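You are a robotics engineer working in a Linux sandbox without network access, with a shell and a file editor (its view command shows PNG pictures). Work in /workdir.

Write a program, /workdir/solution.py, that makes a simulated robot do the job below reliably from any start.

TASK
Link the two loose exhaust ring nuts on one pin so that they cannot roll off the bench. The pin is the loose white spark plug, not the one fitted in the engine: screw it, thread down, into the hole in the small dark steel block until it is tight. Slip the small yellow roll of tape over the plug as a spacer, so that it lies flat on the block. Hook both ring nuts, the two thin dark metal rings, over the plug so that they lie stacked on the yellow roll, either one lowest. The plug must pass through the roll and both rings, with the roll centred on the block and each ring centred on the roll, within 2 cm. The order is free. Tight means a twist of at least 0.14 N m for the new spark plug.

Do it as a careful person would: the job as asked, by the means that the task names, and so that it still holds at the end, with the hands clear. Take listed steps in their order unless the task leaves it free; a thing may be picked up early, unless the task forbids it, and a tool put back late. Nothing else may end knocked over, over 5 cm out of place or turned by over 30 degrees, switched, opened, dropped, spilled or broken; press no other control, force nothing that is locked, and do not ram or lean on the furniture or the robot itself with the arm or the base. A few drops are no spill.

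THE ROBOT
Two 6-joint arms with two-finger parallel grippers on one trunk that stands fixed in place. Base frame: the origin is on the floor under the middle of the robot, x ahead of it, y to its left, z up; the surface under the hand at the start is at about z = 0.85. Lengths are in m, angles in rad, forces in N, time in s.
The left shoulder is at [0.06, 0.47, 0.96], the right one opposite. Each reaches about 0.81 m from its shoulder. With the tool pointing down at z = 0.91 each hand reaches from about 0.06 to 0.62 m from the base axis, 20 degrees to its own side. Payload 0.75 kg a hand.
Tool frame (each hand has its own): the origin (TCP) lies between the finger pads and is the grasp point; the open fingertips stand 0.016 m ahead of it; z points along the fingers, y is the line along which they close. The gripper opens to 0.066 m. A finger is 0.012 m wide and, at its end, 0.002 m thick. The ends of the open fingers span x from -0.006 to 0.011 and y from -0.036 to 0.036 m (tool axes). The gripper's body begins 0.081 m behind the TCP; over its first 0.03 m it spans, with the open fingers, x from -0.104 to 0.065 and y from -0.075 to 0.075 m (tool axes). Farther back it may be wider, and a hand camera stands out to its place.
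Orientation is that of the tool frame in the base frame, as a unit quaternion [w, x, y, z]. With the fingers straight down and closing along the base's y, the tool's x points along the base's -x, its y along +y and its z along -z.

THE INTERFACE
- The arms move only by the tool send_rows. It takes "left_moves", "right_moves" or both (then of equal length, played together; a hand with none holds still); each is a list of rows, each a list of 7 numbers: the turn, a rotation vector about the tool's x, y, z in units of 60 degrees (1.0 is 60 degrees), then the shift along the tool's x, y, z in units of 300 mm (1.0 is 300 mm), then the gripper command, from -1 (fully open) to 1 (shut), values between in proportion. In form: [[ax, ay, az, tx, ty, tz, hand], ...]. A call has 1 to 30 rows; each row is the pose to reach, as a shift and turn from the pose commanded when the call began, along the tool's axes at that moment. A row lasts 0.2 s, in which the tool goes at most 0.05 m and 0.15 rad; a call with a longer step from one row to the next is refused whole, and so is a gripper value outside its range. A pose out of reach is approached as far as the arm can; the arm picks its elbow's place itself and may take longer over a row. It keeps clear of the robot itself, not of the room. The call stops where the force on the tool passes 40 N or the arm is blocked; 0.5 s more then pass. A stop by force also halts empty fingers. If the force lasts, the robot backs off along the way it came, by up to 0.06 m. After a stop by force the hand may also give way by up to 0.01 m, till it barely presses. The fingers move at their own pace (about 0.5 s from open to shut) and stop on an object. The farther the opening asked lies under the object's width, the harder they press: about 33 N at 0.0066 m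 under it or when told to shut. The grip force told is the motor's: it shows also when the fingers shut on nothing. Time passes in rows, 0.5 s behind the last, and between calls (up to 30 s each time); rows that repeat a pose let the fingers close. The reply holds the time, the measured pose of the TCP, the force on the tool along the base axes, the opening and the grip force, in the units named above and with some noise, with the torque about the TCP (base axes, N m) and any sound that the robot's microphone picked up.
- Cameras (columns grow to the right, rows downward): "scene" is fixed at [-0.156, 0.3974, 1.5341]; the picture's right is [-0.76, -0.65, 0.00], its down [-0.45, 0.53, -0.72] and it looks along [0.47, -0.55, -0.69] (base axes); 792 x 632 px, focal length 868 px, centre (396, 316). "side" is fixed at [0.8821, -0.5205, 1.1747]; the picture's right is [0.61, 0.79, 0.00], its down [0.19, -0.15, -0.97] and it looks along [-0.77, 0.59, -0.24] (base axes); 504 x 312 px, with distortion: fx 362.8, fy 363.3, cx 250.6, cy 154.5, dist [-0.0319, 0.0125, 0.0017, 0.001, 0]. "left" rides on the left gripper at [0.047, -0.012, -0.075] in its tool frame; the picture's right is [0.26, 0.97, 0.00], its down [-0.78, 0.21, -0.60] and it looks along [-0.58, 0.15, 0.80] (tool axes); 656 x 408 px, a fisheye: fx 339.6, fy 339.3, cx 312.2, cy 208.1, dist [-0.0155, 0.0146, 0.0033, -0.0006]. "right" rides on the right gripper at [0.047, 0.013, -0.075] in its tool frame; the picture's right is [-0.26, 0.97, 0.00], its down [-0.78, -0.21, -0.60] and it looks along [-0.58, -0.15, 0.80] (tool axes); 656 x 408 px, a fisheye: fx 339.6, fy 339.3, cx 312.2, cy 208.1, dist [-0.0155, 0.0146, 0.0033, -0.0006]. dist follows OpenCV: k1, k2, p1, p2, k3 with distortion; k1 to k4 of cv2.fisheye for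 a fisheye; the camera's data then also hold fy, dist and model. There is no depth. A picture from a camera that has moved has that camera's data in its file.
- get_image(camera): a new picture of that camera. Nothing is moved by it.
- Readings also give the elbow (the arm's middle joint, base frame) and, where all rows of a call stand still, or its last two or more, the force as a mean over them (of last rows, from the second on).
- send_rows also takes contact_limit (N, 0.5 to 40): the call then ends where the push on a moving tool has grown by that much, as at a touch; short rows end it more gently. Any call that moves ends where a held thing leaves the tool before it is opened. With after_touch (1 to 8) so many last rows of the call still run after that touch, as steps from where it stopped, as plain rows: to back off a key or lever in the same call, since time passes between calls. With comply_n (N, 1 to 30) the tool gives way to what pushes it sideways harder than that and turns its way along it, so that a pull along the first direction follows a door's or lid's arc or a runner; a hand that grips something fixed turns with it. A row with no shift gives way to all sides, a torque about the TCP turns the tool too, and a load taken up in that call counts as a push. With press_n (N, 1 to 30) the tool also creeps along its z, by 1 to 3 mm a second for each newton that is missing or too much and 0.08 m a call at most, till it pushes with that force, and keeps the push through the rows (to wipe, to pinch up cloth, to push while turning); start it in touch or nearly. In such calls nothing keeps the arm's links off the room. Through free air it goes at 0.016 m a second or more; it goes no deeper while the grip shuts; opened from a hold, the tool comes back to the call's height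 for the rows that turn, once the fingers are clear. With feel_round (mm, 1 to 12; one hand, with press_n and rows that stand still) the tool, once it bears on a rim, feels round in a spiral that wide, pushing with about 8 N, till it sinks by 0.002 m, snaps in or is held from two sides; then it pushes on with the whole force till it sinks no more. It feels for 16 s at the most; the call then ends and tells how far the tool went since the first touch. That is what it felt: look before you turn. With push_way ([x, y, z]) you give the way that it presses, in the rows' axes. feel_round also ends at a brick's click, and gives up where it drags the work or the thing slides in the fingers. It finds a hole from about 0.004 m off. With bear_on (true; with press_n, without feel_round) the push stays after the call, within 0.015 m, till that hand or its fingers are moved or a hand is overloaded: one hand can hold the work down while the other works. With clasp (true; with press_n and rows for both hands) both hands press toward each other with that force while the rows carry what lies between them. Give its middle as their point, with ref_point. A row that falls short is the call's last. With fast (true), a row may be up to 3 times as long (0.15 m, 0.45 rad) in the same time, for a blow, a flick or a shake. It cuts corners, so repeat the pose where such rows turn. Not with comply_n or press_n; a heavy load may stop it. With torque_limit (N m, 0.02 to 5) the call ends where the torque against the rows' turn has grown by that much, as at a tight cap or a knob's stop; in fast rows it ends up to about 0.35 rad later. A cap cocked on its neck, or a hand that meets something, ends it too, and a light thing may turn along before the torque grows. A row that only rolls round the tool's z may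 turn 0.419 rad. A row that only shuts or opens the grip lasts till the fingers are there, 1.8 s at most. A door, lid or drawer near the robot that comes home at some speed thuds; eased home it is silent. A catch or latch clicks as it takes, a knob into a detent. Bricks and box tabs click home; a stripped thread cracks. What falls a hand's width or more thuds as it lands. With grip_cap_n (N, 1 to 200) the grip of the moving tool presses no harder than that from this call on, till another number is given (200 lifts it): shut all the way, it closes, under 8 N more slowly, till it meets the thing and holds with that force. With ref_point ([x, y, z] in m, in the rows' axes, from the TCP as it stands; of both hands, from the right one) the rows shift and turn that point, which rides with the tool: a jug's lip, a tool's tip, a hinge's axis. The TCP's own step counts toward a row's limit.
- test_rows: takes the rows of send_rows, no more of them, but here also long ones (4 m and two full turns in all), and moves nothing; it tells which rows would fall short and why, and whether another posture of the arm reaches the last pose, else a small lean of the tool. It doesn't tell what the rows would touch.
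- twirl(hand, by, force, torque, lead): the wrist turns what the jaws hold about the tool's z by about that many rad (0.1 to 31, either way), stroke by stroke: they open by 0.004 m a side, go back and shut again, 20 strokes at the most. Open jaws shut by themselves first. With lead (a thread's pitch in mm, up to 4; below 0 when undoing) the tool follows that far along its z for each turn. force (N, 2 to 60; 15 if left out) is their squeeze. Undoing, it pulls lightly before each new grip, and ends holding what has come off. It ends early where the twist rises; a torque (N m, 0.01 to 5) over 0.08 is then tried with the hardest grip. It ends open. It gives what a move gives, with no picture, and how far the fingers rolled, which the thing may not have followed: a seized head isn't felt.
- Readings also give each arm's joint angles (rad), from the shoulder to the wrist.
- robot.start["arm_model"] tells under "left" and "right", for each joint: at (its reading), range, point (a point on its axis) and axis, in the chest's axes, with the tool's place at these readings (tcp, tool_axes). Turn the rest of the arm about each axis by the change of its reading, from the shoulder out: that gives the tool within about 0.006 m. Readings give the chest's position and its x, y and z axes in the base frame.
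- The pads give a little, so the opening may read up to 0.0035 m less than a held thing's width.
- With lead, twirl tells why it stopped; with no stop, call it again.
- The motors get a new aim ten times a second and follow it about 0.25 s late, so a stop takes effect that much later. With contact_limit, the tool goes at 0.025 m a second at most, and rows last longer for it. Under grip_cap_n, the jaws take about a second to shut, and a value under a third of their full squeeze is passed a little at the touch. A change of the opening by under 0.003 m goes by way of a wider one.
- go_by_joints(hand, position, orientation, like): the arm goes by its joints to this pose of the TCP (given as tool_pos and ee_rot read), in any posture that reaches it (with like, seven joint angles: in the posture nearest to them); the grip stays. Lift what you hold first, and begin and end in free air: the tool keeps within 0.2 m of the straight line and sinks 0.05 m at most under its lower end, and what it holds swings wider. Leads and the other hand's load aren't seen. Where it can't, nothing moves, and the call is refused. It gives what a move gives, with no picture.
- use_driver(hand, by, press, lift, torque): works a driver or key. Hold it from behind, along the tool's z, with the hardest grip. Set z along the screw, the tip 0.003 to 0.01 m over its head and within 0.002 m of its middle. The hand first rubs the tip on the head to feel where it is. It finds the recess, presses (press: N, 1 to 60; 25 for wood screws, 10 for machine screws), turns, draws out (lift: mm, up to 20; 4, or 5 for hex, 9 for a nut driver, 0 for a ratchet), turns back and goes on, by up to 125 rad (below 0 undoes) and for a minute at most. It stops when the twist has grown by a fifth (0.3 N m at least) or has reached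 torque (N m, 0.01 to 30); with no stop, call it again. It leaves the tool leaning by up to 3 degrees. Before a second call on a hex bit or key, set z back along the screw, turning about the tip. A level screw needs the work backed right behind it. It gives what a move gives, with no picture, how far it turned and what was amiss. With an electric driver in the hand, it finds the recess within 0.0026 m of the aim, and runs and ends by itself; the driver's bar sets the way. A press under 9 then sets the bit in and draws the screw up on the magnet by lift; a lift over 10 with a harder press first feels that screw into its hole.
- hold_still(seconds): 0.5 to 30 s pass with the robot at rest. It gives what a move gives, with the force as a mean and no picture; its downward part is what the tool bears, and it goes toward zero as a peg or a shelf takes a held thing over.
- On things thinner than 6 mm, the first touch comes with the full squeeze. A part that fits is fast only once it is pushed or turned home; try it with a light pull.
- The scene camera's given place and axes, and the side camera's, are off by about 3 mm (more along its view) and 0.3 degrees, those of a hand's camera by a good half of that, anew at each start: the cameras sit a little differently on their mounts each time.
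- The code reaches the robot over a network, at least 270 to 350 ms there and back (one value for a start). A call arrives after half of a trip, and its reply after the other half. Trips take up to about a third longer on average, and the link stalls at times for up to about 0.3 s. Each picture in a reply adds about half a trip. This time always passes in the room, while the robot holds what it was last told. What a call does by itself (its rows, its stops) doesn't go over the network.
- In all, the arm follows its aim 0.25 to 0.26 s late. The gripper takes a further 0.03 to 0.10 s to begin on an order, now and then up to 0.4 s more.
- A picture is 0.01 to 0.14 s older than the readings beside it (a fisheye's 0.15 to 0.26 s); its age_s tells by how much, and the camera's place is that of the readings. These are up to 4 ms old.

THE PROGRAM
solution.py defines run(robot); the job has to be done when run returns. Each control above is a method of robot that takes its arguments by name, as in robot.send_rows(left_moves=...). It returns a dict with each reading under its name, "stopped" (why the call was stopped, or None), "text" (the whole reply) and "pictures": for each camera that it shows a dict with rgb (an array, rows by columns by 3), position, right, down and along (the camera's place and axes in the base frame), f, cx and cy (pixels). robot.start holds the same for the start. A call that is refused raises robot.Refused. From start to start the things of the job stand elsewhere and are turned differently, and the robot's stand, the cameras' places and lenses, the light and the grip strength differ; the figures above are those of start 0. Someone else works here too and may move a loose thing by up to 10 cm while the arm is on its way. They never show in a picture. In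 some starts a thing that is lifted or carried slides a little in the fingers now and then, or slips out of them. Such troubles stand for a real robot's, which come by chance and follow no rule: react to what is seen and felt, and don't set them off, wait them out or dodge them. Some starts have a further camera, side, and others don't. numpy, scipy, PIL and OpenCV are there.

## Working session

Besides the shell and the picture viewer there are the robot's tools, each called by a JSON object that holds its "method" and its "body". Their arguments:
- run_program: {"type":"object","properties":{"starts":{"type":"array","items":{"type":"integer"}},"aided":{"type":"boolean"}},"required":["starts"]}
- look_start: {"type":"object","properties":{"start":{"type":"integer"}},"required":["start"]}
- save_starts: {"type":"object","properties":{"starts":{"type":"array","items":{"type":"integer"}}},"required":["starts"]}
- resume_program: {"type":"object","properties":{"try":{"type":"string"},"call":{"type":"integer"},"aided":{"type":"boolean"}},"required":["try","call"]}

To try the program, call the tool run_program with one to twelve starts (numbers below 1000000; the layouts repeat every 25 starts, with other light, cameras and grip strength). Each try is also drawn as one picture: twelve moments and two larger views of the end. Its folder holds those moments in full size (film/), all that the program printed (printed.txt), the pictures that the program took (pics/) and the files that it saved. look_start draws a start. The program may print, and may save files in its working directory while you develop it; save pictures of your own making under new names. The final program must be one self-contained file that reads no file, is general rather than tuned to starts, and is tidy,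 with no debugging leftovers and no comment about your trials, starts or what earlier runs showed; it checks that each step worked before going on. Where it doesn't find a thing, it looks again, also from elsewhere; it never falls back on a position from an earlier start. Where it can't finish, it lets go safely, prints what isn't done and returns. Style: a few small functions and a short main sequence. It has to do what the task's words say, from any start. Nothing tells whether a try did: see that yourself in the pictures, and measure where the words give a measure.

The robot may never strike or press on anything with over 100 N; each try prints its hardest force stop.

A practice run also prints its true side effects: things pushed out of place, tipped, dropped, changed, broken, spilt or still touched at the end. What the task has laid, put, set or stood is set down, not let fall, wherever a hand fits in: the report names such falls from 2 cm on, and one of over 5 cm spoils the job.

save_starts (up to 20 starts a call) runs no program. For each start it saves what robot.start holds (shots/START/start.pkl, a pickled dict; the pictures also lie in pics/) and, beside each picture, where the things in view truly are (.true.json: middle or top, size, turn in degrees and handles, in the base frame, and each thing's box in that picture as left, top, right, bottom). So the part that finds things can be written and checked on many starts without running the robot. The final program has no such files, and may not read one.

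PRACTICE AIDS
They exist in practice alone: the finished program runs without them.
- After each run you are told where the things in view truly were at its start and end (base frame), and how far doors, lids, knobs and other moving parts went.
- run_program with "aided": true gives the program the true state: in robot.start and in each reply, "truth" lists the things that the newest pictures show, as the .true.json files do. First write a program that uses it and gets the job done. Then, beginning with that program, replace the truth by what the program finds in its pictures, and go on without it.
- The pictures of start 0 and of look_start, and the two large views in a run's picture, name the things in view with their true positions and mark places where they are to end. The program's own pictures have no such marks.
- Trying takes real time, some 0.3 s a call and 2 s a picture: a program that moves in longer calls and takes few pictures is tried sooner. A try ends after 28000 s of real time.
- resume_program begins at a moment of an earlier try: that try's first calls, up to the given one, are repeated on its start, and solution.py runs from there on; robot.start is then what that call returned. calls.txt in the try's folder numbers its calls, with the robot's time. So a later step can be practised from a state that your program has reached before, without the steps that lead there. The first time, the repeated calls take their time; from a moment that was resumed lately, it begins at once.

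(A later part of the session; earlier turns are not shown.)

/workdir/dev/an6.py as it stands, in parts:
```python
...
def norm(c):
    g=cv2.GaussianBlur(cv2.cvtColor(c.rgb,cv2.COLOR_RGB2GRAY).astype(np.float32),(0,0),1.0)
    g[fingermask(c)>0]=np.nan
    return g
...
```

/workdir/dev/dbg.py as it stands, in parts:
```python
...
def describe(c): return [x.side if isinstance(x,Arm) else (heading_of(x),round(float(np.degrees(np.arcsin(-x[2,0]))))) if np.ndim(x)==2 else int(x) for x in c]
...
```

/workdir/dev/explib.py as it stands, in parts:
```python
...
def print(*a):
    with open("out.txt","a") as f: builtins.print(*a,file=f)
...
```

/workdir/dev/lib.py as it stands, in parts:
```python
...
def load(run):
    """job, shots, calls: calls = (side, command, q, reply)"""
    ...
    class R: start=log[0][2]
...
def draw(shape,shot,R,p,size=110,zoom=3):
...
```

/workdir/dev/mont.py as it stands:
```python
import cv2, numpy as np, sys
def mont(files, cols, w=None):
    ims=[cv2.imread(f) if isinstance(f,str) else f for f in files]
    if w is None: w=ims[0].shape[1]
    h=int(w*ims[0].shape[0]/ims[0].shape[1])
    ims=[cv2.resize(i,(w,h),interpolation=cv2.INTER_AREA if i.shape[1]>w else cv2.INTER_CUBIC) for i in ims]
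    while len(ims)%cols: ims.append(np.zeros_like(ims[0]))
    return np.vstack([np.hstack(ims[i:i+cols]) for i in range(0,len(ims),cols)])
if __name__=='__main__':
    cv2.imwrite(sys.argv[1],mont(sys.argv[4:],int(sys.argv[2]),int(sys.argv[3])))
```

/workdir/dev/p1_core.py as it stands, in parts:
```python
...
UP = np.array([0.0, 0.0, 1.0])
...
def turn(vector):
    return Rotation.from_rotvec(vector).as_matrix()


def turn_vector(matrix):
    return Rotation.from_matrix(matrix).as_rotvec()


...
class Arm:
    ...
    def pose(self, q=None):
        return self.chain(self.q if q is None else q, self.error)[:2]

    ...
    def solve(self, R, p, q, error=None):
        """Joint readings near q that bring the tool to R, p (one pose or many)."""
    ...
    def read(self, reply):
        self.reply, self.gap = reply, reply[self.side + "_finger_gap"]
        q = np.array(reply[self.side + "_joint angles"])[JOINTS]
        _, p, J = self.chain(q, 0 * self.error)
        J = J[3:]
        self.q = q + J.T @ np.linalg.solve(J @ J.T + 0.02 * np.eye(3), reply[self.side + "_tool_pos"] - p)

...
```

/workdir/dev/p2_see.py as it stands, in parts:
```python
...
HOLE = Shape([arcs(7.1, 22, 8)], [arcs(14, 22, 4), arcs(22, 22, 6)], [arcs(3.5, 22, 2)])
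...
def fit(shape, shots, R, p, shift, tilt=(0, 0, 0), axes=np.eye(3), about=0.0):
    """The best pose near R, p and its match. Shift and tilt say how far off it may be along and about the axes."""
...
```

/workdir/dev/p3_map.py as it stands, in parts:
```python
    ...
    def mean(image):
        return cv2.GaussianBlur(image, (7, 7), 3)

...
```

View /tmp/a.png

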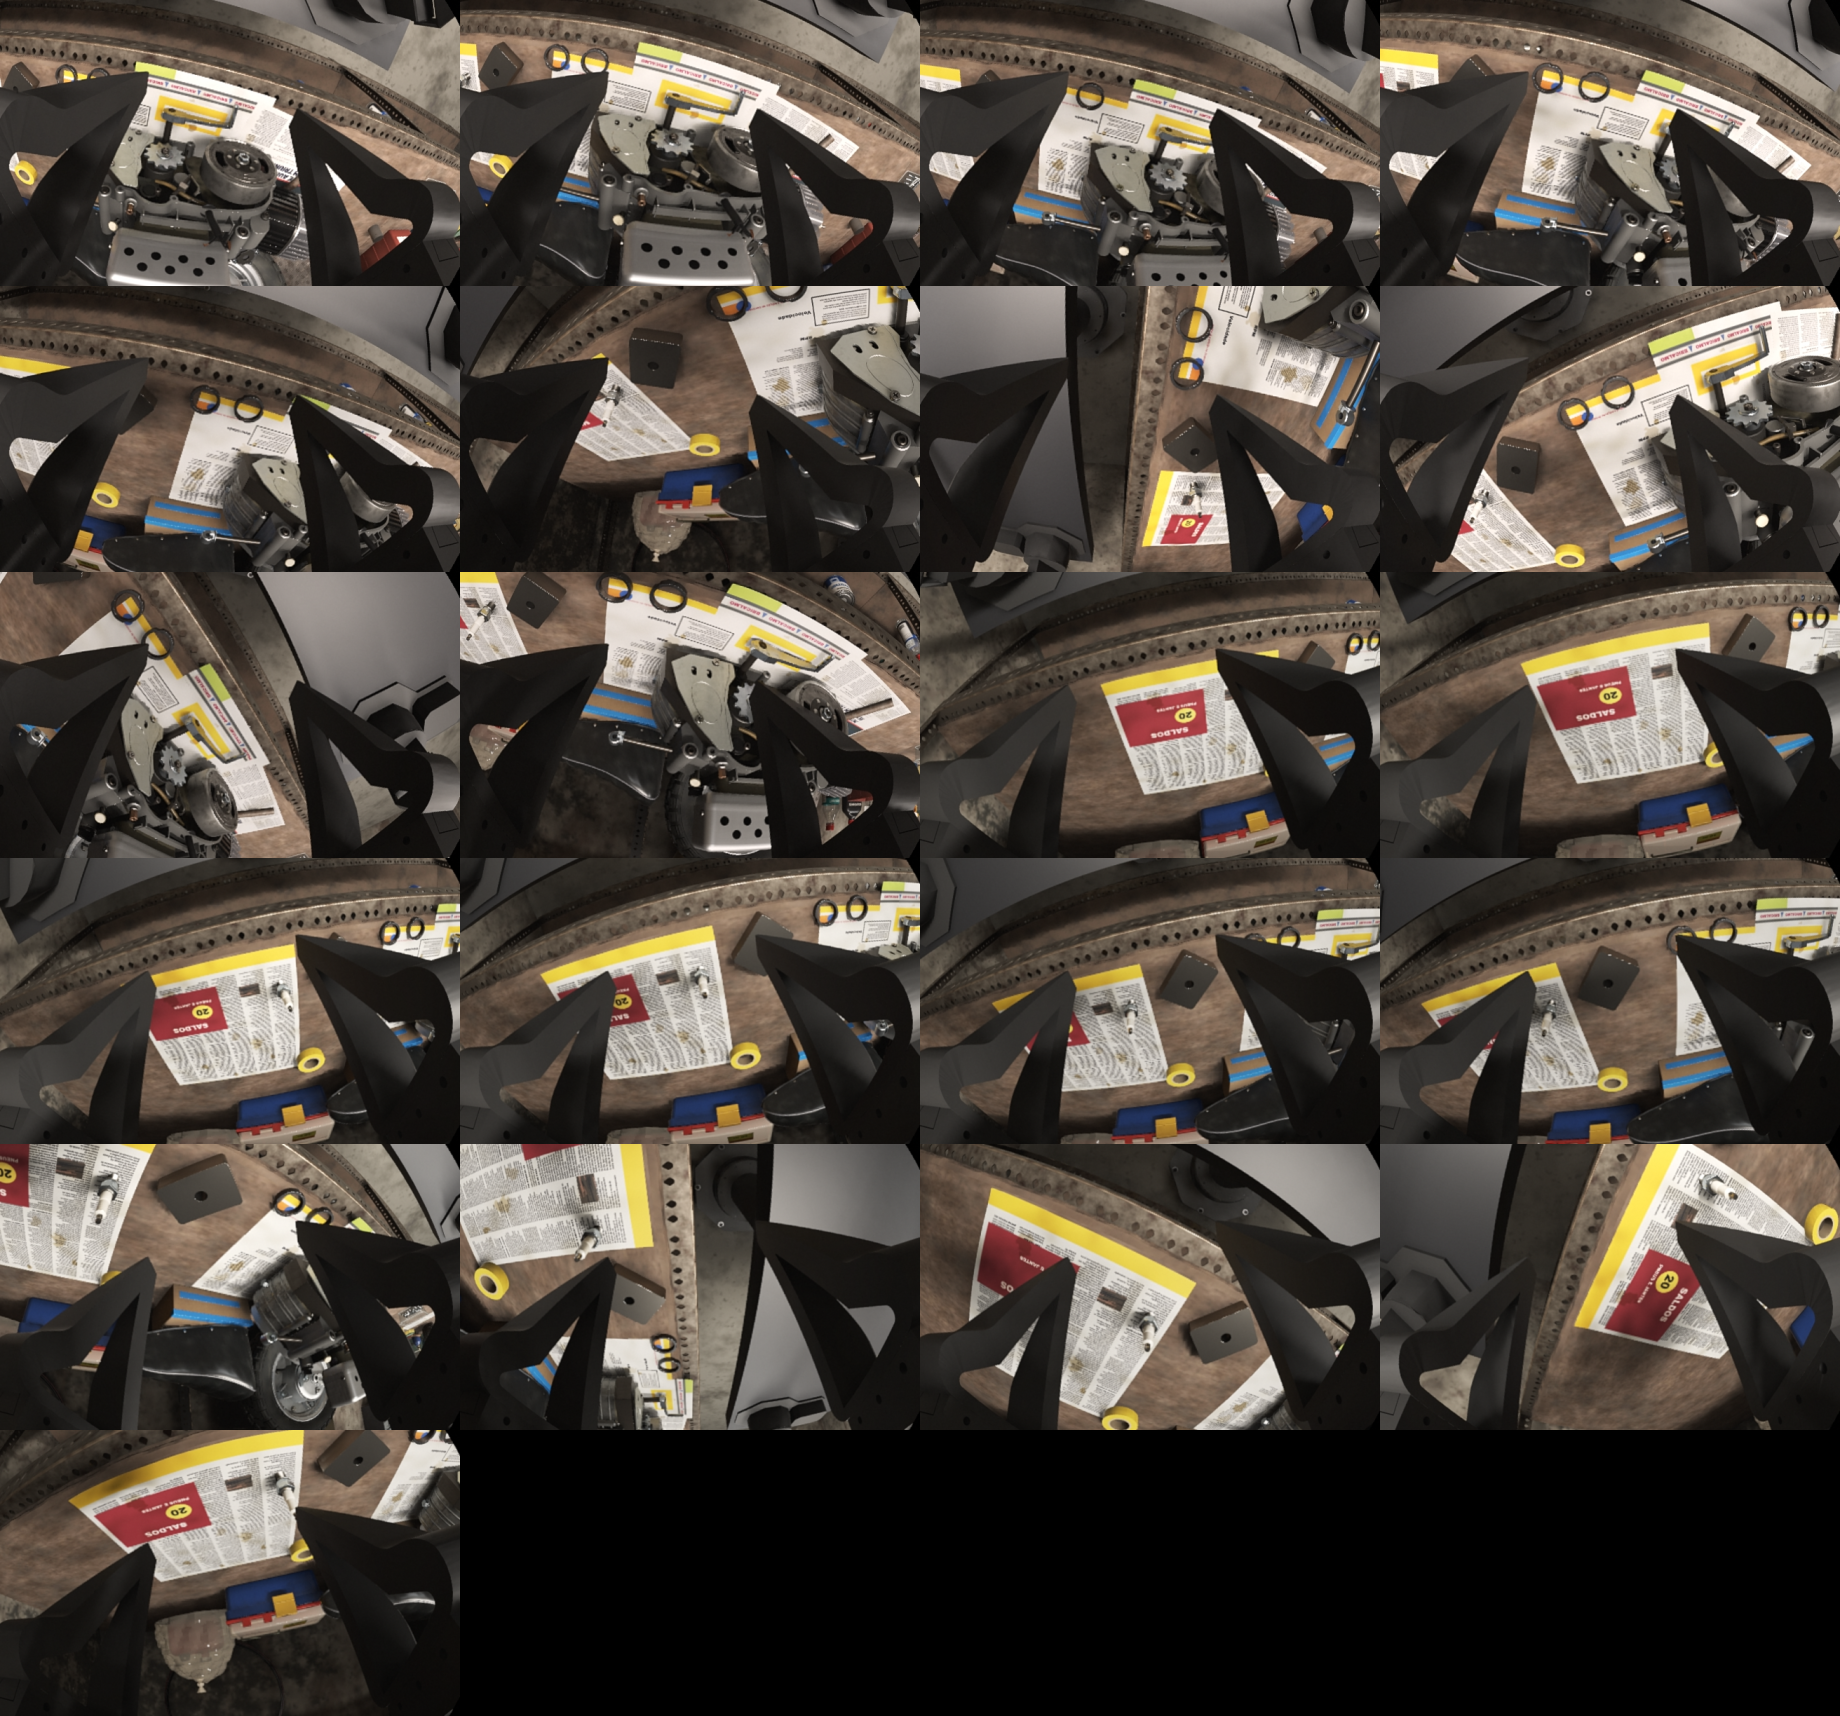

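View /workdir/start0/pics/000_scene.png

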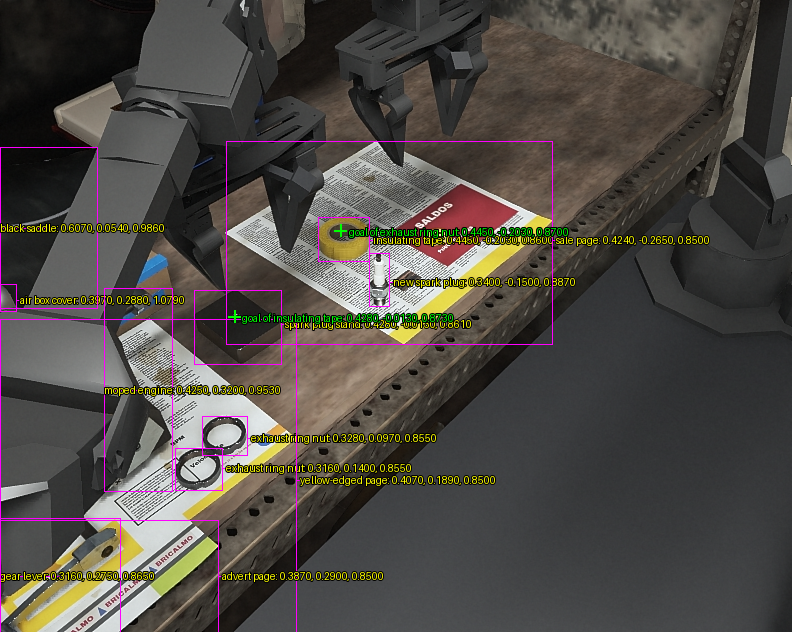

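```bash
cd /workdir/runs; echo 20; grep -n "stroke t\|SETBACK" 019_start20/out.txt | cut -c1-130 | head -24;  echo 0; grep -n "stroke t\|SETBACK" 019_start0/out.txt | cut -c1-130 | awk 'NR<=8 || NR%4==0' | head -50
```

```text
20
21:   stroke t 78.3 z 12.5 0.09 0.0189 [-2.1 -4.3 -1.8] [-10.6, -21.7, 12.3]
22:SETBACK the fingers have missed the plug's flats
34:   stroke t 217.8 z 12.5 0.12 0.0189 [ 1.3 -3.3 -1. ] [-9.0, -20.8, 11.2]
35:   stroke t 228.9 z 12.1 0.14 0.0189 [ 2.5 -2.7 -2.6] [-8.3, -19.9, 14.0]
36:   stroke t 239.8 z 11.7 0.15 0.0189 [ 2.7 -2.3 -1.6] [-9.1, -21.1, 13.9]
37:   stroke t 250.8 z 11.3 0.12 0.0189 [ 1.3 -0.8 -1.5] [-10.2, -20.7, 14.7]
38:   stroke t 262.1 z 10.8 0.12 0.0189 [ 3.6 -3.7 -1.6] [-8.5, -20.9, 14.2]
39:   stroke t 273.1 z 10.4 0.13 0.0189 [ 2.7 -1.7 -0.4] [-9.5, -21.2, 14.8]
40:   stroke t 283.9 z 10.0 0.13 0.0189 [ 2.6 -2.3 -1.1] [-9.1, -21.2, 14.0]
41:   stroke t 294.9 z 9.6 0.15 0.0189 [ 2.2 -2.9 -2.7] [-9.5, -20.9, 14.4]
42:   stroke t 305.8 z 9.2 0.1 0.0189 [ 3.5 -2.5 -0.9] [-8.9, -20.2, 15.0]
43:   stroke t 316.8 z 8.8 0.12 0.0189 [ 2.7 -2.5 -1.3] [-7.2, -20.1, 15.2]
44:   stroke t 328.0 z 8.3 0.15 0.0189 [ 3.1 -3.1 -1.2] [-9.8, -21.7, 15.1]
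45:   stroke t 339.0 z 7.9 0.11 0.0189 [ 3.2 -2.3 -1.6] [-8.7, -21.0, 14.9]
46:   stroke t 350.0 z 7.5 0.09 0.0189 [ 2.9 -2.6 -2.4] [-9.6, -21.2, 14.4]
47:   stroke t 361.2 z 7.1 0.14 0.0189 [ 3.3 -2.3 -0.7] [-5.2, -14.5, 15.9]
48:   stroke t 372.5 z 6.7 0.12 0.0189 [ 2.6 -2.1 -2. ] [-9.4, -21.5, 13.5]
49:   stroke t 384.2 z 6.3 0.11 0.0189 [ 2.  -1.5 -1.6] [-8.9, -20.5, 14.7]
50:   stroke t 395.4 z 5.8 0.08 0.0189 [ 3.1 -2.9 -1. ] [-9.1, -21.0, 14.6]
51:   stroke t 406.8 z 5.4 0.08 0.0189 [ 3.2 -2.7 -1.6] [-9.3, -21.6, 14.9]
52:   stroke t 418.0 z 5.0 0.14 0.0189 [ 3.2 -2.5 -1.6] [-9.0, -20.9, 14.8]
53:   stroke t 429.3 z 4.6 0.12 0.0189 [ 4.2 -3.9 -0.3] [-8.2, -20.1, 15.1]
54:   stroke t 440.5 z 4.2 0.1 0.0189 [ 2.6 -3.  -1.3] [-8.0, -19.6, 14.1]
55:   stroke t 451.7 z 3.8 0.12 0.0189 [ 3.1 -3.9 -1.7] [-8.1, -21.7, 14.2]
0
10:SETBACK the block is not where it was
46:   stroke t 239.5 z 12.5 0.12 0.0187 [-1.5 -0.5 -2.9] [-7.8, -15.0, 14.9]
47:   stroke t 247.6 z 12.3 0.11 0.0187 [ 0.5 -0.6 -1. ] [-8.5, -16.3, 15.1]
48:   stroke t 255.5 z 12.1 0.1 0.019 [ 0.5 -0.2 -0.9] [-10.5, -17.5, 15.2]
49:   stroke t 263.4 z 11.9 0.11 0.019 [ 1.8 -2.2 -0.8] [-5.8, -15.2, 16.3]
50:   stroke t 271.1 z 11.7 0.14 0.019 [ 1.7 -1.3 -0.8] [-6.8, -15.6, 15.6]
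51:   stroke t 278.4 z 11.5 0.1 0.0187 [ 1.7 -1.4 -0.9] [-6.8, -14.8, 14.7]
52:   stroke t 286.0 z 11.2 0.08 0.0187 [ 2.8 -1.7  0.4] [-5.1, -14.9, 14.7]
56:   stroke t 318.2 z 10.4 0.13 0.019 [ 0.5  0.2 -0.4] [-9.5, -17.9, 16.6]
60:   stroke t 349.9 z 9.6 0.09 0.0187 [ 2.9 -2.5 -0.5] [-7.3, -17.3, 16.7]
64:   stroke t 382.3 z 8.7 0.09 0.019 [ 2.7 -2.3 -0.5] [-5.7, -14.3, 15.3]
68:   stroke t 413.9 z 7.9 0.1 0.0187 [ 2.8 -2.5 -0.9] [-7.7, -14.7, 15.1]
72:   stroke t 446.3 z 7.1 0.13 0.0187 [ 2.9 -2.9 -1.2] [-7.8, -16.7, 16.2]
76:   stroke t 478.5 z 6.2 0.13 0.0187 [ 2.9 -2.3 -0.7] [-6.9, -15.6, 16.1]
80:   stroke t 510.6 z 5.4 0.13 0.019 [ 2.4 -2.  -0.5] [-4.2, -11.5, 14.2]
84:   stroke t 542.8 z 4.6 0.12 0.019 [ 3.3 -3.8 -1.3] [-6.6, -15.7, 16.4]
88:   stroke t 574.9 z 3.7 0.13 0.019 [ 4.8 -3.1 -0.2] [-6.8, -16.9, 16.3]
92:   stroke t 607.4 z 2.9 0.12 0.019 [ 5.8 -4.9 -0.7] [-4.3, -14.9, 15.0]
96:   stroke t 639.0 z 2.1 0.12 0.019 [ 4.8 -4.3 -0.8] [-5.6, -17.1, 16.4]
100:   stroke t 663.1 z 1.5 -0.04 0.0187 [ 4.8 -1.9  0. ] [12.9, 13.6, 16.8]
104:   stroke t 673.7 z 1.2 -0.05 0.019 [ 5.  -2.3 -0.4] [14.8, 15.2, 16.2]
108:   stroke t 684.3 z 1.0 -0.06 0.0187 [ 5.4 -2.8 -0.3] [17.0, 16.4, 15.4]
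112:   stroke t 694.9 z 0.8 -0.04 0.019 [ 5.6 -2.4 -0.3] [15.7, 15.7, 15.5]
116:   stroke t 705.6 z 0.6 -0.04 0.0187 [ 6.3 -2.9 -0.1] [16.7, 16.2, 14.8]
120:   stroke t 716.7 z 0.4 -0.04 0.0187 [ 6.6 -3.3 -0.5] [14.9, 13.9, 16.6]
124:   stroke t 727.5 z 0.2 0.01 0.0041 [ 4.8 -3.2 -2. ] [15.2, 14.3, 15.8]
```

```bash
cd /workdir/dev; cat > an44.py <<'E'
exec(open('lib.py').read())
run=sys.argv[1]; a0,a1=int(sys.argv[2]),int(sys.argv[3]); st=int(sys.argv[4]) if len(sys.argv)>4 else 1
job,shots,calls=load(run)
arms={a.side:a for a in job.arms}
for i,(n,k,o) in enumerate(job.log):
    if a0<=i<=a1 and n!='get_image' and (i-a0)%st==0:
        side='left' if k.get('left_moves') else 'right'; a=arms[side]; a.read(o); R,p=a.pose()
        T={t['name']:t for t in o.get('truth',[])}; b=T.get('spark plug stand'); g=T.get('new spark plug')
        tip=p+0.012*R[:,2]
        print(i,len(k[side+'_moves']),'t',o['t'],tip,describe([R]),'gap',a.gap,'tz',o[side+'_wrist_torque'][2],'blk',b and (b['centre'],b['yaw'],b.get('tilt')),'plug',g and (g['centre'],g['yaw'],g.get('tilt')))
E
python3 an44.py 019_start20 28 46
```

```text
28 2 t 52.3 [ 0.4539 -0.006   0.8977] [(59, 20)] gap 0.0404 tz 0.02 blk ([0.454, -0.005, 0.861], -120.0, 0) plug ([0.454, -0.005, 0.907], -82.0, 0)
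29 4 t 53.9 [ 0.4429 -0.0239  0.9517] [(59, 20)] gap 0.0404 tz -0.01 blk ([0.454, -0.005, 0.861], -120.0, 0) plug ([0.454, -0.005, 0.907], -82.0, 0)
30 13 t 57.7 [0.3624 0.0353 0.9948] [(59, 21)] gap 0.0404 tz -0.05 blk ([0.454, -0.005, 0.861], -120.0, 0) plug ([0.454, -0.005, 0.907], -82.0, 0)
32 13 t 61.7 [ 0.37   -0.0608  0.9787] [(120, 20)] gap 0.0404 tz -0.15 blk ([0.454, -0.005, 0.861], -120.0, 0) plug ([0.454, -0.005, 0.907], -82.0, 0)
34 13 t 66.3 [ 0.4508 -0.0089  0.9602] [(110, 38)] gap 0.0404 tz 0.22 blk ([0.454, -0.005, 0.861], -120.0, 0) plug ([0.454, -0.005, 0.907], -82.0, 0)
35 6 t 68.4 [ 0.4528 -0.0061  0.8979] [(110, 38)] gap 0.0404 tz -0.19 blk ([0.454, -0.005, 0.861], -120.0, 0) plug ([0.454, -0.005, 0.907], -82.0, 0)
36 2 t 69.7 [ 0.452  -0.0074  0.8917] [(110, 38)] gap 0.0404 tz 0.06 blk ([0.454, -0.005, 0.861], -120.0, 0) plug ([0.454, -0.005, 0.907], -82.0, 0)
37 2 t 71.0 [ 0.4519 -0.0077  0.8961] [(110, 38)] gap 0.0404 tz -0.23 blk ([0.454, -0.005, 0.861], -120.0, 0) plug ([0.454, -0.005, 0.907], -82.0, 0)
38 2 t 72.3 [ 0.4528 -0.0072  0.8981] [(110, 38)] gap 0.0404 tz 0.19 blk ([0.454, -0.005, 0.861], -120.0, 0) plug ([0.454, -0.005, 0.907], -82.0, 0)
39 2 t 73.7 [ 0.4527 -0.0069  0.8976] [(110, 38)] gap 0.0203 tz 0.07 blk ([0.455, -0.004, 0.861], -120.0, 0) plug ([0.455, -0.004, 0.907], -81.0, 0)
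40 18 t 78.3 [ 0.4504 -0.0109  0.8961] [(-10, 37)] gap 0.0189 tz 0.09 blk ([0.452, -0.008, 0.861], -120.0, 0) plug ([0.452, -0.008, 0.907], 171.0, 0)
41 20 t 83.4 [ 0.4525 -0.0076  0.9107] [(109, 39)] gap 0.0338 tz -0.2 blk ([0.452, -0.008, 0.861], -120.0, 0) plug ([0.452, -0.008, 0.907], 171.0, 0)
42 2 t 84.9 [ 0.452  -0.0071  0.9126] [(109, 39)] gap 0.0097 tz 0.08 blk ([0.455, -0.006, 0.861], -120.0, 0) plug ([0.455, -0.006, 0.907], 171.0, 0)
43 2 t 86.3 [ 0.4525 -0.0074  0.9132] [(109, 38)] gap 0.0396 tz -0.21 blk ([0.455, -0.006, 0.861], -120.0, 0) plug ([0.455, -0.006, 0.907], 171.0, 0)
44 4 t 88.0 [ 0.4522 -0.0075  0.9398] [(109, 38)] gap 0.0396 tz -0.15 blk ([0.455, -0.006, 0.861], -120.0, 0) plug ([0.455, -0.006, 0.907], 171.0, 0)
45 25 t 93.9 [ 0.1969 -0.402   1.1115] [(0, 2)] gap 0.0657 tz 0.04 blk ([0.455, -0.006, 0.861], -120.0, 0) plug None
46 5 t 95.8 [0.2127 0.2881 1.1051] [(0, -1)] gap 0.066 tz -0.06 blk ([0.455, -0.006, 0.861], -120.0, 0) plug ([0.455, -0.006, 0.907], 171.0, 0)
```

```bash
cd /workdir/dev; python3 an44.py 019_start0 112 135 | cut -c1-200; python3 an44.py 019_start0 136 320 12 | cut -c1-200;  python3 an44.py 019_start0 306 322 | cut -c1-200
```

```text
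112 2 t 217.8 [ 0.4288 -0.0145  0.8983] [(41, 20)] gap 0.0398 tz 0.0 blk ([0.426, -0.015, 0.861], 177.0, 0) plug ([0.426, -0.015, 0.907], -19.0, 0)
113 4 t 219.4 [ 0.4135 -0.0274  0.9451] [(40, 19)] gap 0.0398 tz 0.05 blk ([0.426, -0.015, 0.861], 177.0, 0) plug ([0.426, -0.015, 0.907], -19.0, 0)
114 13 t 223.1 [0.3427 0.0416 0.9929] [(51, 21)] gap 0.0398 tz 0.02 blk ([0.426, -0.015, 0.861], 177.0, 0) plug ([0.426, -0.015, 0.907], -19.0, 0)
116 13 t 227.0 [ 0.338  -0.0561  0.9811] [(111, 19)] gap 0.0398 tz -0.04 blk ([0.426, -0.015, 0.861], 177.0, 0) plug ([0.426, -0.015, 0.907], -19.0, 0)
118 13 t 231.6 [ 0.4245 -0.0136  0.9613] [(81, 30)] gap 0.0398 tz 0.14 blk ([0.426, -0.015, 0.861], 177.0, 0) plug ([0.426, -0.015, 0.907], -19.0, 0)
119 6 t 233.6 [ 0.4276 -0.0135  0.9002] [(81, 30)] gap 0.0398 tz 0.16 blk ([0.426, -0.015, 0.861], 177.0, 0) plug ([0.426, -0.015, 0.907], -19.0, 0)
120 2 t 234.8 [ 0.4263 -0.0132  0.899 ] [(81, 30)] gap 0.0398 tz -0.11 blk ([0.426, -0.015, 0.861], 177.0, 0) plug ([0.426, -0.015, 0.907], -19.0, 0)
121 2 t 236.3 [ 0.4259 -0.0146  0.8983] [(81, 30)] gap 0.0211 tz -0.06 blk ([0.424, -0.015, 0.861], 177.0, 0) plug ([0.425, -0.015, 0.907], -21.0, 0)
122 12 t 239.5 [ 0.4252 -0.0156  0.8955] [(21, 30)] gap 0.0187 tz 0.12 blk ([0.424, -0.015, 0.861], 177.0, 0) plug ([0.424, -0.015, 0.907], -100.0, 0)
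123 12 t 242.9 [ 0.425  -0.014   0.8979] [(81, 30)] gap 0.0338 tz -0.07 blk ([0.424, -0.015, 0.861], 177.0, 0) plug ([0.424, -0.015, 0.907], -100.0, 0)
124 2 t 244.3 [ 0.425  -0.0142  0.8979] [(81, 30)] gap 0.019 tz -0.07 blk ([0.424, -0.015, 0.861], 176.0, 0) plug ([0.424, -0.015, 0.907], -100.0, 0)
125 12 t 247.6 [ 0.4263 -0.0153  0.8971] [(20, 30)] gap 0.0187 tz 0.11 blk ([0.424, -0.016, 0.861], 176.0, 0) plug ([0.423, -0.016, 0.906], -160.0, 0)
126 12 t 250.8 [ 0.4258 -0.014   0.8993] [(81, 30)] gap 0.0338 tz -0.04 blk ([0.424, -0.016, 0.861], 176.0, 0) plug ([0.424, -0.016, 0.906], -160.0, 0)
127 2 t 252.2 [ 0.4255 -0.014   0.8997] [(82, 30)] gap 0.019 tz 0.12 blk ([0.424, -0.016, 0.861], 176.0, 0) plug ([0.424, -0.016, 0.906], -160.0, 0)
128 12 t 255.5 [ 0.4271 -0.015   0.899 ] [(20, 30)] gap 0.019 tz 0.1 blk ([0.424, -0.016, 0.861], 176.0, 0) plug ([0.424, -0.016, 0.906], 140.0, 0)
129 12 t 258.9 [ 0.4272 -0.0123  0.8993] [(81, 30)] gap 0.0338 tz -0.07 blk ([0.424, -0.016, 0.861], 176.0, 0) plug ([0.424, -0.016, 0.906], 140.0, 0)
130 2 t 260.3 [ 0.4269 -0.0121  0.8992] [(81, 30)] gap 0.019 tz -0.01 blk ([0.425, -0.016, 0.861], 176.0, 0) plug ([0.425, -0.016, 0.906], 140.0, 0)
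131 11 t 263.4 [ 0.4298 -0.0147  0.8989] [(21, 30)] gap 0.019 tz 0.11 blk ([0.425, -0.016, 0.861], 176.0, 0) plug ([0.425, -0.016, 0.906], 80.0, 0)
132 12 t 266.8 [ 0.4258 -0.0138  0.897 ] [(81, 30)] gap 0.0338 tz -0.11 blk ([0.425, -0.016, 0.861], 176.0, 0) plug ([0.425, -0.016, 0.906], 80.0, 0)
133 2 t 268.2 [ 0.4263 -0.0141  0.8971] [(81, 30)] gap 0.019 tz -0.09 blk ([0.425, -0.016, 0.861], 176.0, 0) plug ([0.425, -0.016, 0.906], 80.0, 0)
134 10 t 271.1 [ 0.4281 -0.0153  0.8967] [(21, 30)] gap 0.019 tz 0.14 blk ([0.425, -0.016, 0.861], 176.0, 0) plug ([0.425, -0.016, 0.906], 20.0, 0)
135 11 t 274.2 [ 0.4263 -0.0143  0.8988] [(81, 30)] gap 0.0338 tz -0.09 blk ([0.425, -0.016, 0.861], 176.0, 0) plug ([0.425, -0.016, 0.906], 20.0, 0)
136 2 t 275.6 [ 0.4263 -0.0135  0.8992] [(81, 30)] gap 0.019 tz -0.08 blk ([0.425, -0.016, 0.861], 176.0, 0) plug ([0.425, -0.016, 0.906], 21.0, 0)
148 2 t 307.3 [ 0.4257 -0.0135  0.8981] [(82, 30)] gap 0.019 tz -0.07 blk ([0.424, -0.016, 0.861], 176.0, 0) plug ([0.424, -0.016, 0.905], 140.0, 0)
160 2 t 338.8 [ 0.427  -0.0134  0.8972] [(81, 30)] gap 0.019 tz -0.11 blk ([0.425, -0.017, 0.861], 176.0, 0) plug ([0.425, -0.017, 0.904], -99.0, 0)
172 2 t 371.4 [ 0.4266 -0.0128  0.8958] [(81, 30)] gap 0.019 tz -0.11 blk ([0.425, -0.017, 0.861], 176.0, 0) plug ([0.425, -0.017, 0.903], 21.0, 0)
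184 2 t 402.5 [ 0.426  -0.0135  0.8952] [(82, 30)] gap 0.019 tz -0.03 blk ([0.424, -0.017, 0.861], 176.0, 0) plug ([0.424, -0.017, 0.903], 141.0, 0)
196 2 t 435.2 [ 0.4257 -0.014   0.8945] [(81, 30)] gap 0.019 tz -0.03 blk ([0.424, -0.017, 0.861], 176.0, 0) plug ([0.424, -0.017, 0.902], -100.0, 0)
208 2 t 467.2 [ 0.4266 -0.0136  0.8942] [(82, 30)] gap 0.019 tz -0.04 blk ([0.425, -0.017, 0.861], 176.0, 0) plug ([0.425, -0.017, 0.901], 21.0, 0)
220 2 t 499.3 [ 0.4267 -0.0124  0.8933] [(81, 30)] gap 0.019 tz -0.1 blk ([0.425, -0.017, 0.861], 176.0, 0) plug ([0.425, -0.017, 0.9], 140.0, 0)
232 2 t 531.6 [ 0.4261 -0.0137  0.8914] [(81, 30)] gap 0.019 tz 0.04 blk ([0.424, -0.018, 0.861], 175.0, 0) plug ([0.424, -0.018, 0.899], -99.0, 0)
244 2 t 563.7 [ 0.4259 -0.0127  0.8918] [(81, 30)] gap 0.0187 tz -0.1 blk ([0.424, -0.019, 0.861], 175.0, 0) plug ([0.424, -0.019, 0.898], 20.0, 0)
256 2 t 596.0 [ 0.4265 -0.013   0.8901] [(82, 30)] gap 0.019 tz -0.1 blk ([0.424, -0.02, 0.861], 176.0, 0) plug ([0.424, -0.02, 0.898], 140.0, 0)
268 2 t 627.6 [ 0.4262 -0.013   0.8896] [(81, 30)] gap 0.019 tz 0.15 blk ([0.424, -0.021, 0.861], 175.0, 0) plug ([0.424, -0.021, 0.897], -100.0, 0)
280 2 t 660.0 [ 0.4263 -0.0128  0.8883] [(81, 30)] gap 0.019 tz 0.21 blk ([0.423, -0.023, 0.861], 176.0, 0) plug ([0.423, -0.023, 0.896], 19.0, 0)
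292 2 t 681.3 [ 0.4257 -0.0126  0.8876] [(81, 30)] gap 0.0187 tz -0.1 blk ([0.423, -0.024, 0.861], 176.0, 0) plug ([0.423, -0.024, 0.895], -99.0, 0)
304 2 t 702.6 [ 0.4254 -0.013   0.8872] [(82, 30)] gap 0.0187 tz -0.12 blk ([0.422, -0.027, 0.861], 175.0, 0) plug ([0.422, -0.027, 0.895], 138.0, 0)
316 2 t 724.4 [ 0.4266 -0.0128  0.8879] [(81, 30)] gap 0.0175 tz -0.01 blk ([0.422, -0.029, 0.861], 175.0, 0) plug ([0.422, -0.029, 0.895], 11.0, 0)
306 2 t 705.6 [ 0.4323 -0.0163  0.8868] [(51, 30)] gap 0.0187 tz -0.04 blk ([0.422, -0.027, 0.861], 175.0, 0) plug ([0.422, -0.027, 0.895], 107.0, 0)
307 3 t 707.1 [ 0.4339 -0.0199  0.8868] [(35, 30)] gap 0.0187 tz 0.07 blk ([0.421, -0.028, 0.861], 175.0, 0) plug ([0.421, -0.028, 0.895], 92.0, 0)
308 2 t 708.4 [ 0.4359 -0.0232  0.8865] [(20, 30)] gap 0.0187 tz 0.18 blk ([0.421, -0.028, 0.861], 175.0, 0) plug ([0.421, -0.028, 0.895], 76.0, 0)
309 13 t 712.2 [ 0.4261 -0.0139  0.8879] [(81, 30)] gap 0.0336 tz -0.1 blk ([0.421, -0.028, 0.861], 175.0, 0) plug ([0.421, -0.028, 0.895], 77.0, 0)
310 2 t 713.7 [ 0.4256 -0.0133  0.8888] [(81, 30)] gap 0.0187 tz -0.05 blk ([0.422, -0.028, 0.861], 175.0, 0) plug ([0.422, -0.028, 0.895], 75.0, 0)
311 5 t 715.5 [ 0.4296 -0.0146  0.8886] [(66, 30)] gap 0.0187 tz 0.03 blk ([0.422, -0.028, 0.861], 175.0, 0) plug ([0.422, -0.028, 0.895], 60.0, 0)
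312 2 t 716.7 [ 0.4327 -0.0167  0.8884] [(51, 30)] gap 0.0187 tz -0.04 blk ([0.422, -0.028, 0.861], 175.0, 0) plug ([0.422, -0.028, 0.895], 45.0, 0)
313 3 t 718.1 [ 0.4348 -0.0203  0.8882] [(35, 30)] gap 0.0187 tz 0.1 blk ([0.421, -0.028, 0.861], 174.0, 0) plug ([0.421, -0.028, 0.895], 29.0, 0)
314 2 t 719.3 [ 0.4364 -0.0237  0.8881] [(20, 30)] gap 0.0187 tz 0.17 blk ([0.421, -0.028, 0.861], 174.0, 0) plug ([0.421, -0.028, 0.895], 14.0, 0)
315 13 t 723.0 [ 0.4272 -0.0137  0.8874] [(81, 30)] gap 0.0336 tz -0.06 blk ([0.42, -0.029, 0.861], 175.0, 0) plug ([0.42, -0.029, 0.895], 15.0, 0)
316 2 t 724.4 [ 0.4266 -0.0128  0.8879] [(81, 30)] gap 0.0175 tz -0.01 blk ([0.422, -0.029, 0.861], 175.0, 0) plug ([0.422, -0.029, 0.895], 11.0, 0)
317 5 t 726.2 [ 0.4305 -0.0141  0.8876] [(67, 30)] gap 0.0175 tz 0.17 blk ([0.422, -0.029, 0.861], 175.0, 0) plug ([0.422, -0.029, 0.894], -4.0, 0)
318 2 t 727.5 [ 0.4316 -0.016   0.886 ] [(51, 30)] gap 0.0041 tz 0.01 blk ([0.414, -0.035, 0.861], 160.0, 0) plug ([0.414, -0.035, 0.894], -27.0, 0)
319 2 t 728.9 [ 0.4311 -0.017   0.8856] [(51, 30)] gap 0.0401 tz -0.05 blk ([0.414, -0.035, 0.861], 160.0, 0) plug ([0.414, -0.035, 0.894], -27.0, 0)
320 6 t 730.9 [ 0.4299 -0.0169  0.9393] [(51, 29)] gap 0.0401 tz 0.05 blk ([0.414, -0.035, 0.861], 160.0, 0) plug ([0.414, -0.035, 0.894], -27.0, 0)
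321 23 t 736.4 [ 0.1966 -0.4008  1.1129] [(0, 2)] gap 0.066 tz 0.01 blk ([0.414, -0.035, 0.861], 160.0, 0) plug None
322 5 t 738.2 [0.208  0.2528 1.1065] [(0, 0)] gap 0.066 tz -0.02 blk ([0.414, -0.035, 0.861], 160.0, 0) plug None
```

```bash
cd /workdir/dev; cat > an45.py <<'E'
exec(open('lib.py').read())
run=sys.argv[1]; a0,a1=int(sys.argv[2]),int(sys.argv[3]); name=sys.argv[4]
job,shots,calls=load(run)
if len(sys.argv)>5:
    for a,e in zip(job.arms,pickle.load(open(f'/workdir/runs/{run}/bearings{sys.argv[5]}.pkl','rb'))[0]): a.error=e
arms={a.side:a for a in job.arms}
for i,(n,k,o) in enumerate(job.log):
    if a0<=i<=a1 and n!='get_image':
        side='left' if k.get('left_moves') else 'right'; a=arms[side]; a.read(o); R,p=a.pose()
        tip=p+0.012*R[:,2]
        print(i,side,len(k[side+'_moves']),'t',o['t'],tip,describe([R]),'gap',a.gap,o[side+'_wrist_force'],[(t['centre'],t.get('tilt')) for t in o.get('truth',[]) if name in t['name']])
E
python3 an45.py 019_start6 300 314 'ring nut' 2| cut -c1-220
```

```text
301 left 4 t 657.0 [0.3113 0.1329 0.8653] [(-43, 38)] gap 0.0549 [-7.5, 10.7, 3.0] [([0.333, 0.059, 0.854], 0), ([0.331, 0.123, 0.855], 0)]
302 left 2 t 658.2 [0.3158 0.1307 0.8688] [(-43, 39)] gap 0.0549 [0.7, -1.4, -2.8] [([0.333, 0.059, 0.854], 0), ([0.331, 0.123, 0.855], 0)]
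303 left 2 t 659.4 [0.3129 0.1332 0.866 ] [(-43, 38)] gap 0.0549 [6.5, -8.4, -6.3] [([0.333, 0.059, 0.854], 0), ([0.331, 0.123, 0.855], 0)]
304 left 4 t 661.0 [0.3255 0.1197 0.8607] [(-43, 38)] gap 0.0549 [-7.9, 11.0, 3.9] [([0.335, 0.058, 0.854], 1), ([0.333, 0.121, 0.855], 1)]
305 left 2 t 662.2 [0.3276 0.1189 0.8604] [(-43, 38)] gap 0.0549 [-9.5, 8.9, 7.6] [([0.339, 0.057, 0.854], 1), ([0.336, 0.12, 0.855], 1)]
306 left 2 t 663.4 [0.328  0.1188 0.8605] [(-43, 38)] gap 0.0549 [2.8, -7.4, 0.9] [([0.341, 0.057, 0.854], 1), ([0.336, 0.12, 0.855], 1)]
307 left 2 t 664.6 [0.3275 0.1188 0.8602] [(-43, 38)] gap 0.0552 [2.1, -6.8, 1.2] [([0.341, 0.057, 0.854], 1), ([0.336, 0.12, 0.855], 1)]
308 left 2 t 665.8 [0.3263 0.12   0.8604] [(-43, 38)] gap 0.0549 [5.2, -9.2, 0.5] [([0.339, 0.058, 0.854], 1), ([0.335, 0.121, 0.855], 1)]
309 left 2 t 667.2 [0.3268 0.1199 0.8605] [(-43, 38)] gap 0.0549 [-2.0, -0.7, 8.1] [([0.338, 0.059, 0.854], 1), ([0.335, 0.121, 0.855], 1)]
310 left 2 t 668.8 [0.3273 0.1206 0.861 ] [(-42, 38)] gap 0.0 [0.5, -1.7, 0.1] [([0.338, 0.059, 0.854], 1), ([0.358, 0.108, 0.855], 180)]
311 left 2 t 670.2 [0.328  0.1204 0.8614] [(-41, 39)] gap 0.04 [2.1, -2.3, 0.6] [([0.338, 0.059, 0.854], 1), ([0.358, 0.108, 0.855], 180)]
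312 left 7 t 672.4 [0.324  0.1234 0.9424] [(-41, 37)] gap 0.04 [-0.4, 0.8, -9.9] [([0.338, 0.06, 0.854], 1), ([0.357, 0.109, 0.855], 180)]
313 left 13 t 675.9 [0.1605 0.3671 1.1519] [(1, 1)] gap 0.066 [-0.6, -1.6, -10.0] [([0.338, 0.06, 0.854], 1), ([0.357, 0.109, 0.855], 180)]
314 left 6 t 677.9 [0.2391 0.2617 1.1052] [(0, 0)] gap 0.066 [-6.6, 9.9, -8.9] [([0.338, 0.06, 0.854], 1), ([0.357, 0.109, 0.855], 180)]
```

```bash
cd /workdir/dev; cat > an46.py <<'E'
exec(open('lib.py').read())
for run in sys.argv[1:]:
    job,shots,calls=load(run)
    arms={a.side:a for a in job.arms}; start=None; last=None; out=[]
    for i,(n,k,o) in enumerate(job.log):
        if n!='send_rows': continue
        side='left' if k.get('left_moves') else 'right'; a=arms[side]; a.read(o); R,p=a.pose()
        T={t['name']:t for t in o.get('truth',[])}; b=T.get('spark plug stand')
        held=0.017<a.gap<0.023 and b and np.linalg.norm((p+0.012*R[:,2]-b['centre'])[:2])<0.025
        if held and start is None: start=(R,p,b,i)
        if held: last=(R,p,b)
        if not held and start is not None:
            (R0,p0,b0,i0),(R1,p1,b1)=start,last; start=None
            w=turn_vector(R1@R0.T)[2]
            if w<-0.7:
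                t0,t1=p0+0.012*R0[:,2],p1+0.012*R1[:,2]; M=turn(w*UP)[:2,:2]
                c=np.linalg.solve(np.eye(2)-M,t1[:2]-M@t0[:2])
                out.append((i0,np.degrees(w),*((c-t0[:2])*1e3),*((np.array(b0['centre'][:2])-t0[:2])*1e3),*((c-b1['centre'][:2])*1e3)))
    print(run,' call, turn, pivot-tip, truth-tip, pivot-truth')
    out=np.array(out); np.set_printoptions(precision=1); print(out[::max(1,len(out)//12)]); print(out[:,6:].mean(0),out[:,6:].std(0))
E
python3 an46.py 019_start0 019_start20 019_start6 018_start3 018_start0
```

```text
019_start0  call, turn, pivot-tip, truth-tip, pivot-truth
[[121.  -60.6  -1.3   0.1  -1.9  -0.4   0.7   0.5]
 [133.  -60.3  -0.1  -2.2  -1.3  -1.9   1.2  -0.3]
 [145.  -61.   -0.4  -3.1  -2.   -2.8   1.6  -0.4]
 [157.  -60.8   0.1  -1.9  -1.9  -2.    2.    0.1]
 [169.  -60.8  -0.   -2.6  -1.2  -2.4   1.1  -0.2]
 [181.  -60.4  -0.4  -3.9  -1.6  -3.5   1.2  -0.4]
 [193.  -61.1  -0.6  -3.3  -1.7  -3.2   1.1  -0.1]
 [205.  -60.7  -0.3  -4.1  -1.8  -3.3   1.5  -0.8]
 [217.  -60.8  -0.5  -4.7  -2.2  -4.    1.7   0.3]
 [229.  -60.7  -1.1  -4.8  -1.6  -4.9   0.5   0.1]
 [241.  -61.2  -0.7  -4.8  -2.1  -5.1   1.4   0.2]
 [253.  -60.8  -1.4  -6.6  -2.3  -6.8   0.9   0.2]
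 [265.  -60.7  -1.   -7.1  -2.5  -6.9   1.5  -0.2]
 [277.  -61.3  -1.3  -8.9  -2.2  -9.    1.9   0.1]
 [298.  -61.6  -3.4 -11.2  -3.2 -12.2   1.8   2.1]]
[1.3 0.1] [0.3 0.6]
019_start20  call, turn, pivot-tip, truth-tip, pivot-truth
[[  39.  -120.3   -2.3   -1.3    2.3    2.9   -1.6   -0.2]
 [ 103.  -120.9    0.4   -2.1    3.1    0.6   -1.7   -2.7]
 [ 109.  -120.9    0.6   -1.     3.1    2.    -2.5   -3.1]
 [ 115.  -120.6    0.8   -1.9    2.7    1.2   -1.9   -3.1]
 [ 121.  -120.6    0.5   -1.9    3.5    1.2   -1.9   -3.1]
 [ 127.  -120.7    0.8   -2.1    2.9    0.5   -2.2   -2.6]
 [ 133.  -121.1    1.1   -2.3    3.5    1.    -2.4   -3.3]
 [ 139.  -121.3    1.    -2.3    2.9    0.6   -1.9   -2.8]
 [ 145.  -121.8    0.8   -1.7    2.5    1.4   -1.7   -3. ]
 [ 151.  -121.1    0.9   -2.3    3.     0.6   -2.1   -2.9]
 [ 157.  -120.9    0.8   -3.1    3.4    0.4   -2.6   -2.5]
 [ 163.  -120.3    0.6   -2.9    3.4   -0.    -1.8   -2.8]
 [ 169.  -121.3    1.1   -3.2    3.9    0.1   -1.9   -2.3]
 [ 175.  -121.2    1.2   -3.5    3.8   -1.    -1.6   -2.5]
 [ 181.  -121.2    1.    -3.7    3.2   -0.6   -2.2   -2.1]]
[-1.9 -2.7] [0.3 0.6]
019_start6  call, turn, pivot-tip, truth-tip, pivot-truth
[[ 149.  -119.8    0.6   -1.2    5.1    1.9   -4.5   -3.1]
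 [ 155.  -119.4   -0.     0.1    5.3    2.8   -5.3   -2.7]
 [ 161.  -119.8    0.6   -1.3    5.9    1.7   -5.3   -3. ]
 [ 167.  -119.8    0.6   -0.9    5.3    2.4   -4.7   -3.3]
 [ 173.  -119.8   -0.    -0.2    4.7    2.8   -4.7   -3. ]
 [ 179.  -119.6    0.4   -0.8    5.7    1.8   -5.2   -2.7]
 [ 185.  -119.4   -0.    -0.1    5.2    2.6   -5.3   -2.7]
 [ 191.  -119.3    0.2    0.2    5.3    3.1   -5.1   -2.9]
 [ 197.  -119.2    0.8   -1.1    6.1    1.7   -5.3   -2.8]
 [ 203.  -119.7    1.3   -2.4    6.2    0.2   -4.9   -2.6]
 [ 209.  -119.8    1.2   -3.3    6.4   -0.7   -5.3   -2.7]
 [ 215.  -119.7    1.3   -3.5    6.    -0.9   -4.8   -2.6]
 [ 221.  -120.1    1.6   -3.3    6.6   -0.3   -5.    -3. ]
 [ 227.  -120.2    1.8   -4.3    7.1   -1.8   -4.3   -2.5]
 [ 240.  -119.6    1.2   -2.9    6.4    0.5   -5.1   -2.4]
 [ 260.   -42.9   -1.7   -2.1    7.4   -2.1   -6.1    2. ]]
[-5.  -2.6] [0.3 0.9]
018_start3  call, turn, pivot-tip, truth-tip, pivot-truth
[[  30.  -119.8   -0.1    0.5    2.2   -2.7   -2.3    3.1]
 [  39.  -119.5   -0.1    0.6    1.6   -2.3   -1.7    2.9]
 [  47.  -120.     0.     1.3    2.3   -1.    -2.3    2.3]
 [  55.  -119.5    0.1   -0.     1.5   -2.9   -1.4    2.9]
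 [  64.  -119.8    0.2   -0.3    2.2   -3.    -2.     2.7]
 [  72.  -119.8    0.    -0.     1.7   -2.9   -1.6    2.9]
 [  80.  -120.1    0.1    0.6    1.7   -2.5   -1.7    3.1]
 [  89.  -120.     0.1   -0.2    2.1   -3.    -2.     2.8]
 [  97.  -119.8    0.1   -0.3    2.1   -3.1   -2.     2.8]
 [ 105.  -120.2    0.    -0.8    1.5   -3.6   -1.5    2.8]
 [ 114.  -120.1    0.1   -0.1    1.7   -3.    -1.6    2.9]
 [ 122.  -119.7    0.1   -0.1    2.4   -3.    -2.3    2.9]
 [ 130.  -119.9   -0.1   -2.1    2.5   -4.9   -1.6    2.8]
 [ 139.  -119.8    0.2   -0.6    1.8   -3.2   -1.6    2.6]
 [ 150.  -119.9   -0.2   -1.5    1.9   -4.7   -2.1    3.2]]
[-1.9  2.9] [0.3 0.2]
018_start0  call, turn, pivot-tip, truth-tip, pivot-truth
[[ 35.  -59.7  -0.4  -1.5  -1.8  -1.    1.4  -0.5]
 [ 48.  -60.8  -0.4  -2.6  -1.9  -2.1   1.5  -0.5]
 [ 60.  -60.3  -0.1  -1.5  -1.7  -1.1   1.5  -0.3]
 [ 73.  -60.3   0.   -1.5  -1.6  -0.7   1.6  -0.8]
 [ 85.  -60.5   0.5  -0.4  -1.4   0.4   1.9  -0.8]
 [ 98.  -60.2  -0.1  -0.5  -1.3  -0.2   1.2  -0.3]
 [110.  -60.3   0.   -1.2  -1.1  -0.7   1.1  -0.5]
 [123.  -60.1   0.1  -0.9  -1.6  -0.7   1.7  -0.2]
 [135.  -60.7   0.3  -0.7  -0.7  -0.3   0.9  -0.3]
 [148.  -60.7   0.1  -0.8  -1.8  -0.6   0.9  -0.2]
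 [160.  -60.2   0.4   0.5  -0.6   0.8   1.   -0.3]
 [173.  -60.3   0.1   0.4  -1.6   0.2   1.7   0.2]]
[ 1.4 -0.3] [0.4 0.3]
```

```bash
cd /workdir/dev; cat > an47.py <<'E'
exec(open('lib.py').read())
ims=[]
for run,cs in (('019_start14',[11]),('019_start12',[11,15]),('019_start9',[17]),('019_start0',[11,16])):
    job,shots,calls=load(run)
    for s in shots:
        if s.call in cs:
            R,p,sc=fit(HOLE,[s],np.eye(3),job.block.p,(0.003,0.003,0))
            print(run,s.call,(p-job.block.p)*1e3,sc)
            ims+= [cv2.resize((255*(s.rgb[...,::-1]/255)**0.7).astype(np.uint8),(530,330)),cv2.resize(draw(HOLE,s,R,p,110,3),(330,330))]
rows=[np.hstack(ims[i:i+4]) for i in range(0,len(ims)-3,4)]
cv2.imwrite('/tmp/a.png',np.vstack(rows))
E
python3 an47.py
```

```text
019_start14 11 [-0.0536  0.0595  0.    ] 0.4661700445062974
019_start12 15 [-0.8069 -1.7751  0.    ] 0.3408607893130359
019_start9 17 [-0.4188 -0.0918  0.    ] 0.5208939804750331
019_start0 11 [ 0.6989 -0.2128  0.    ] 0.7047937337089987
019_start0 16 [ 1.2096 -0.5461  0.    ] 0.5484228765263277
```

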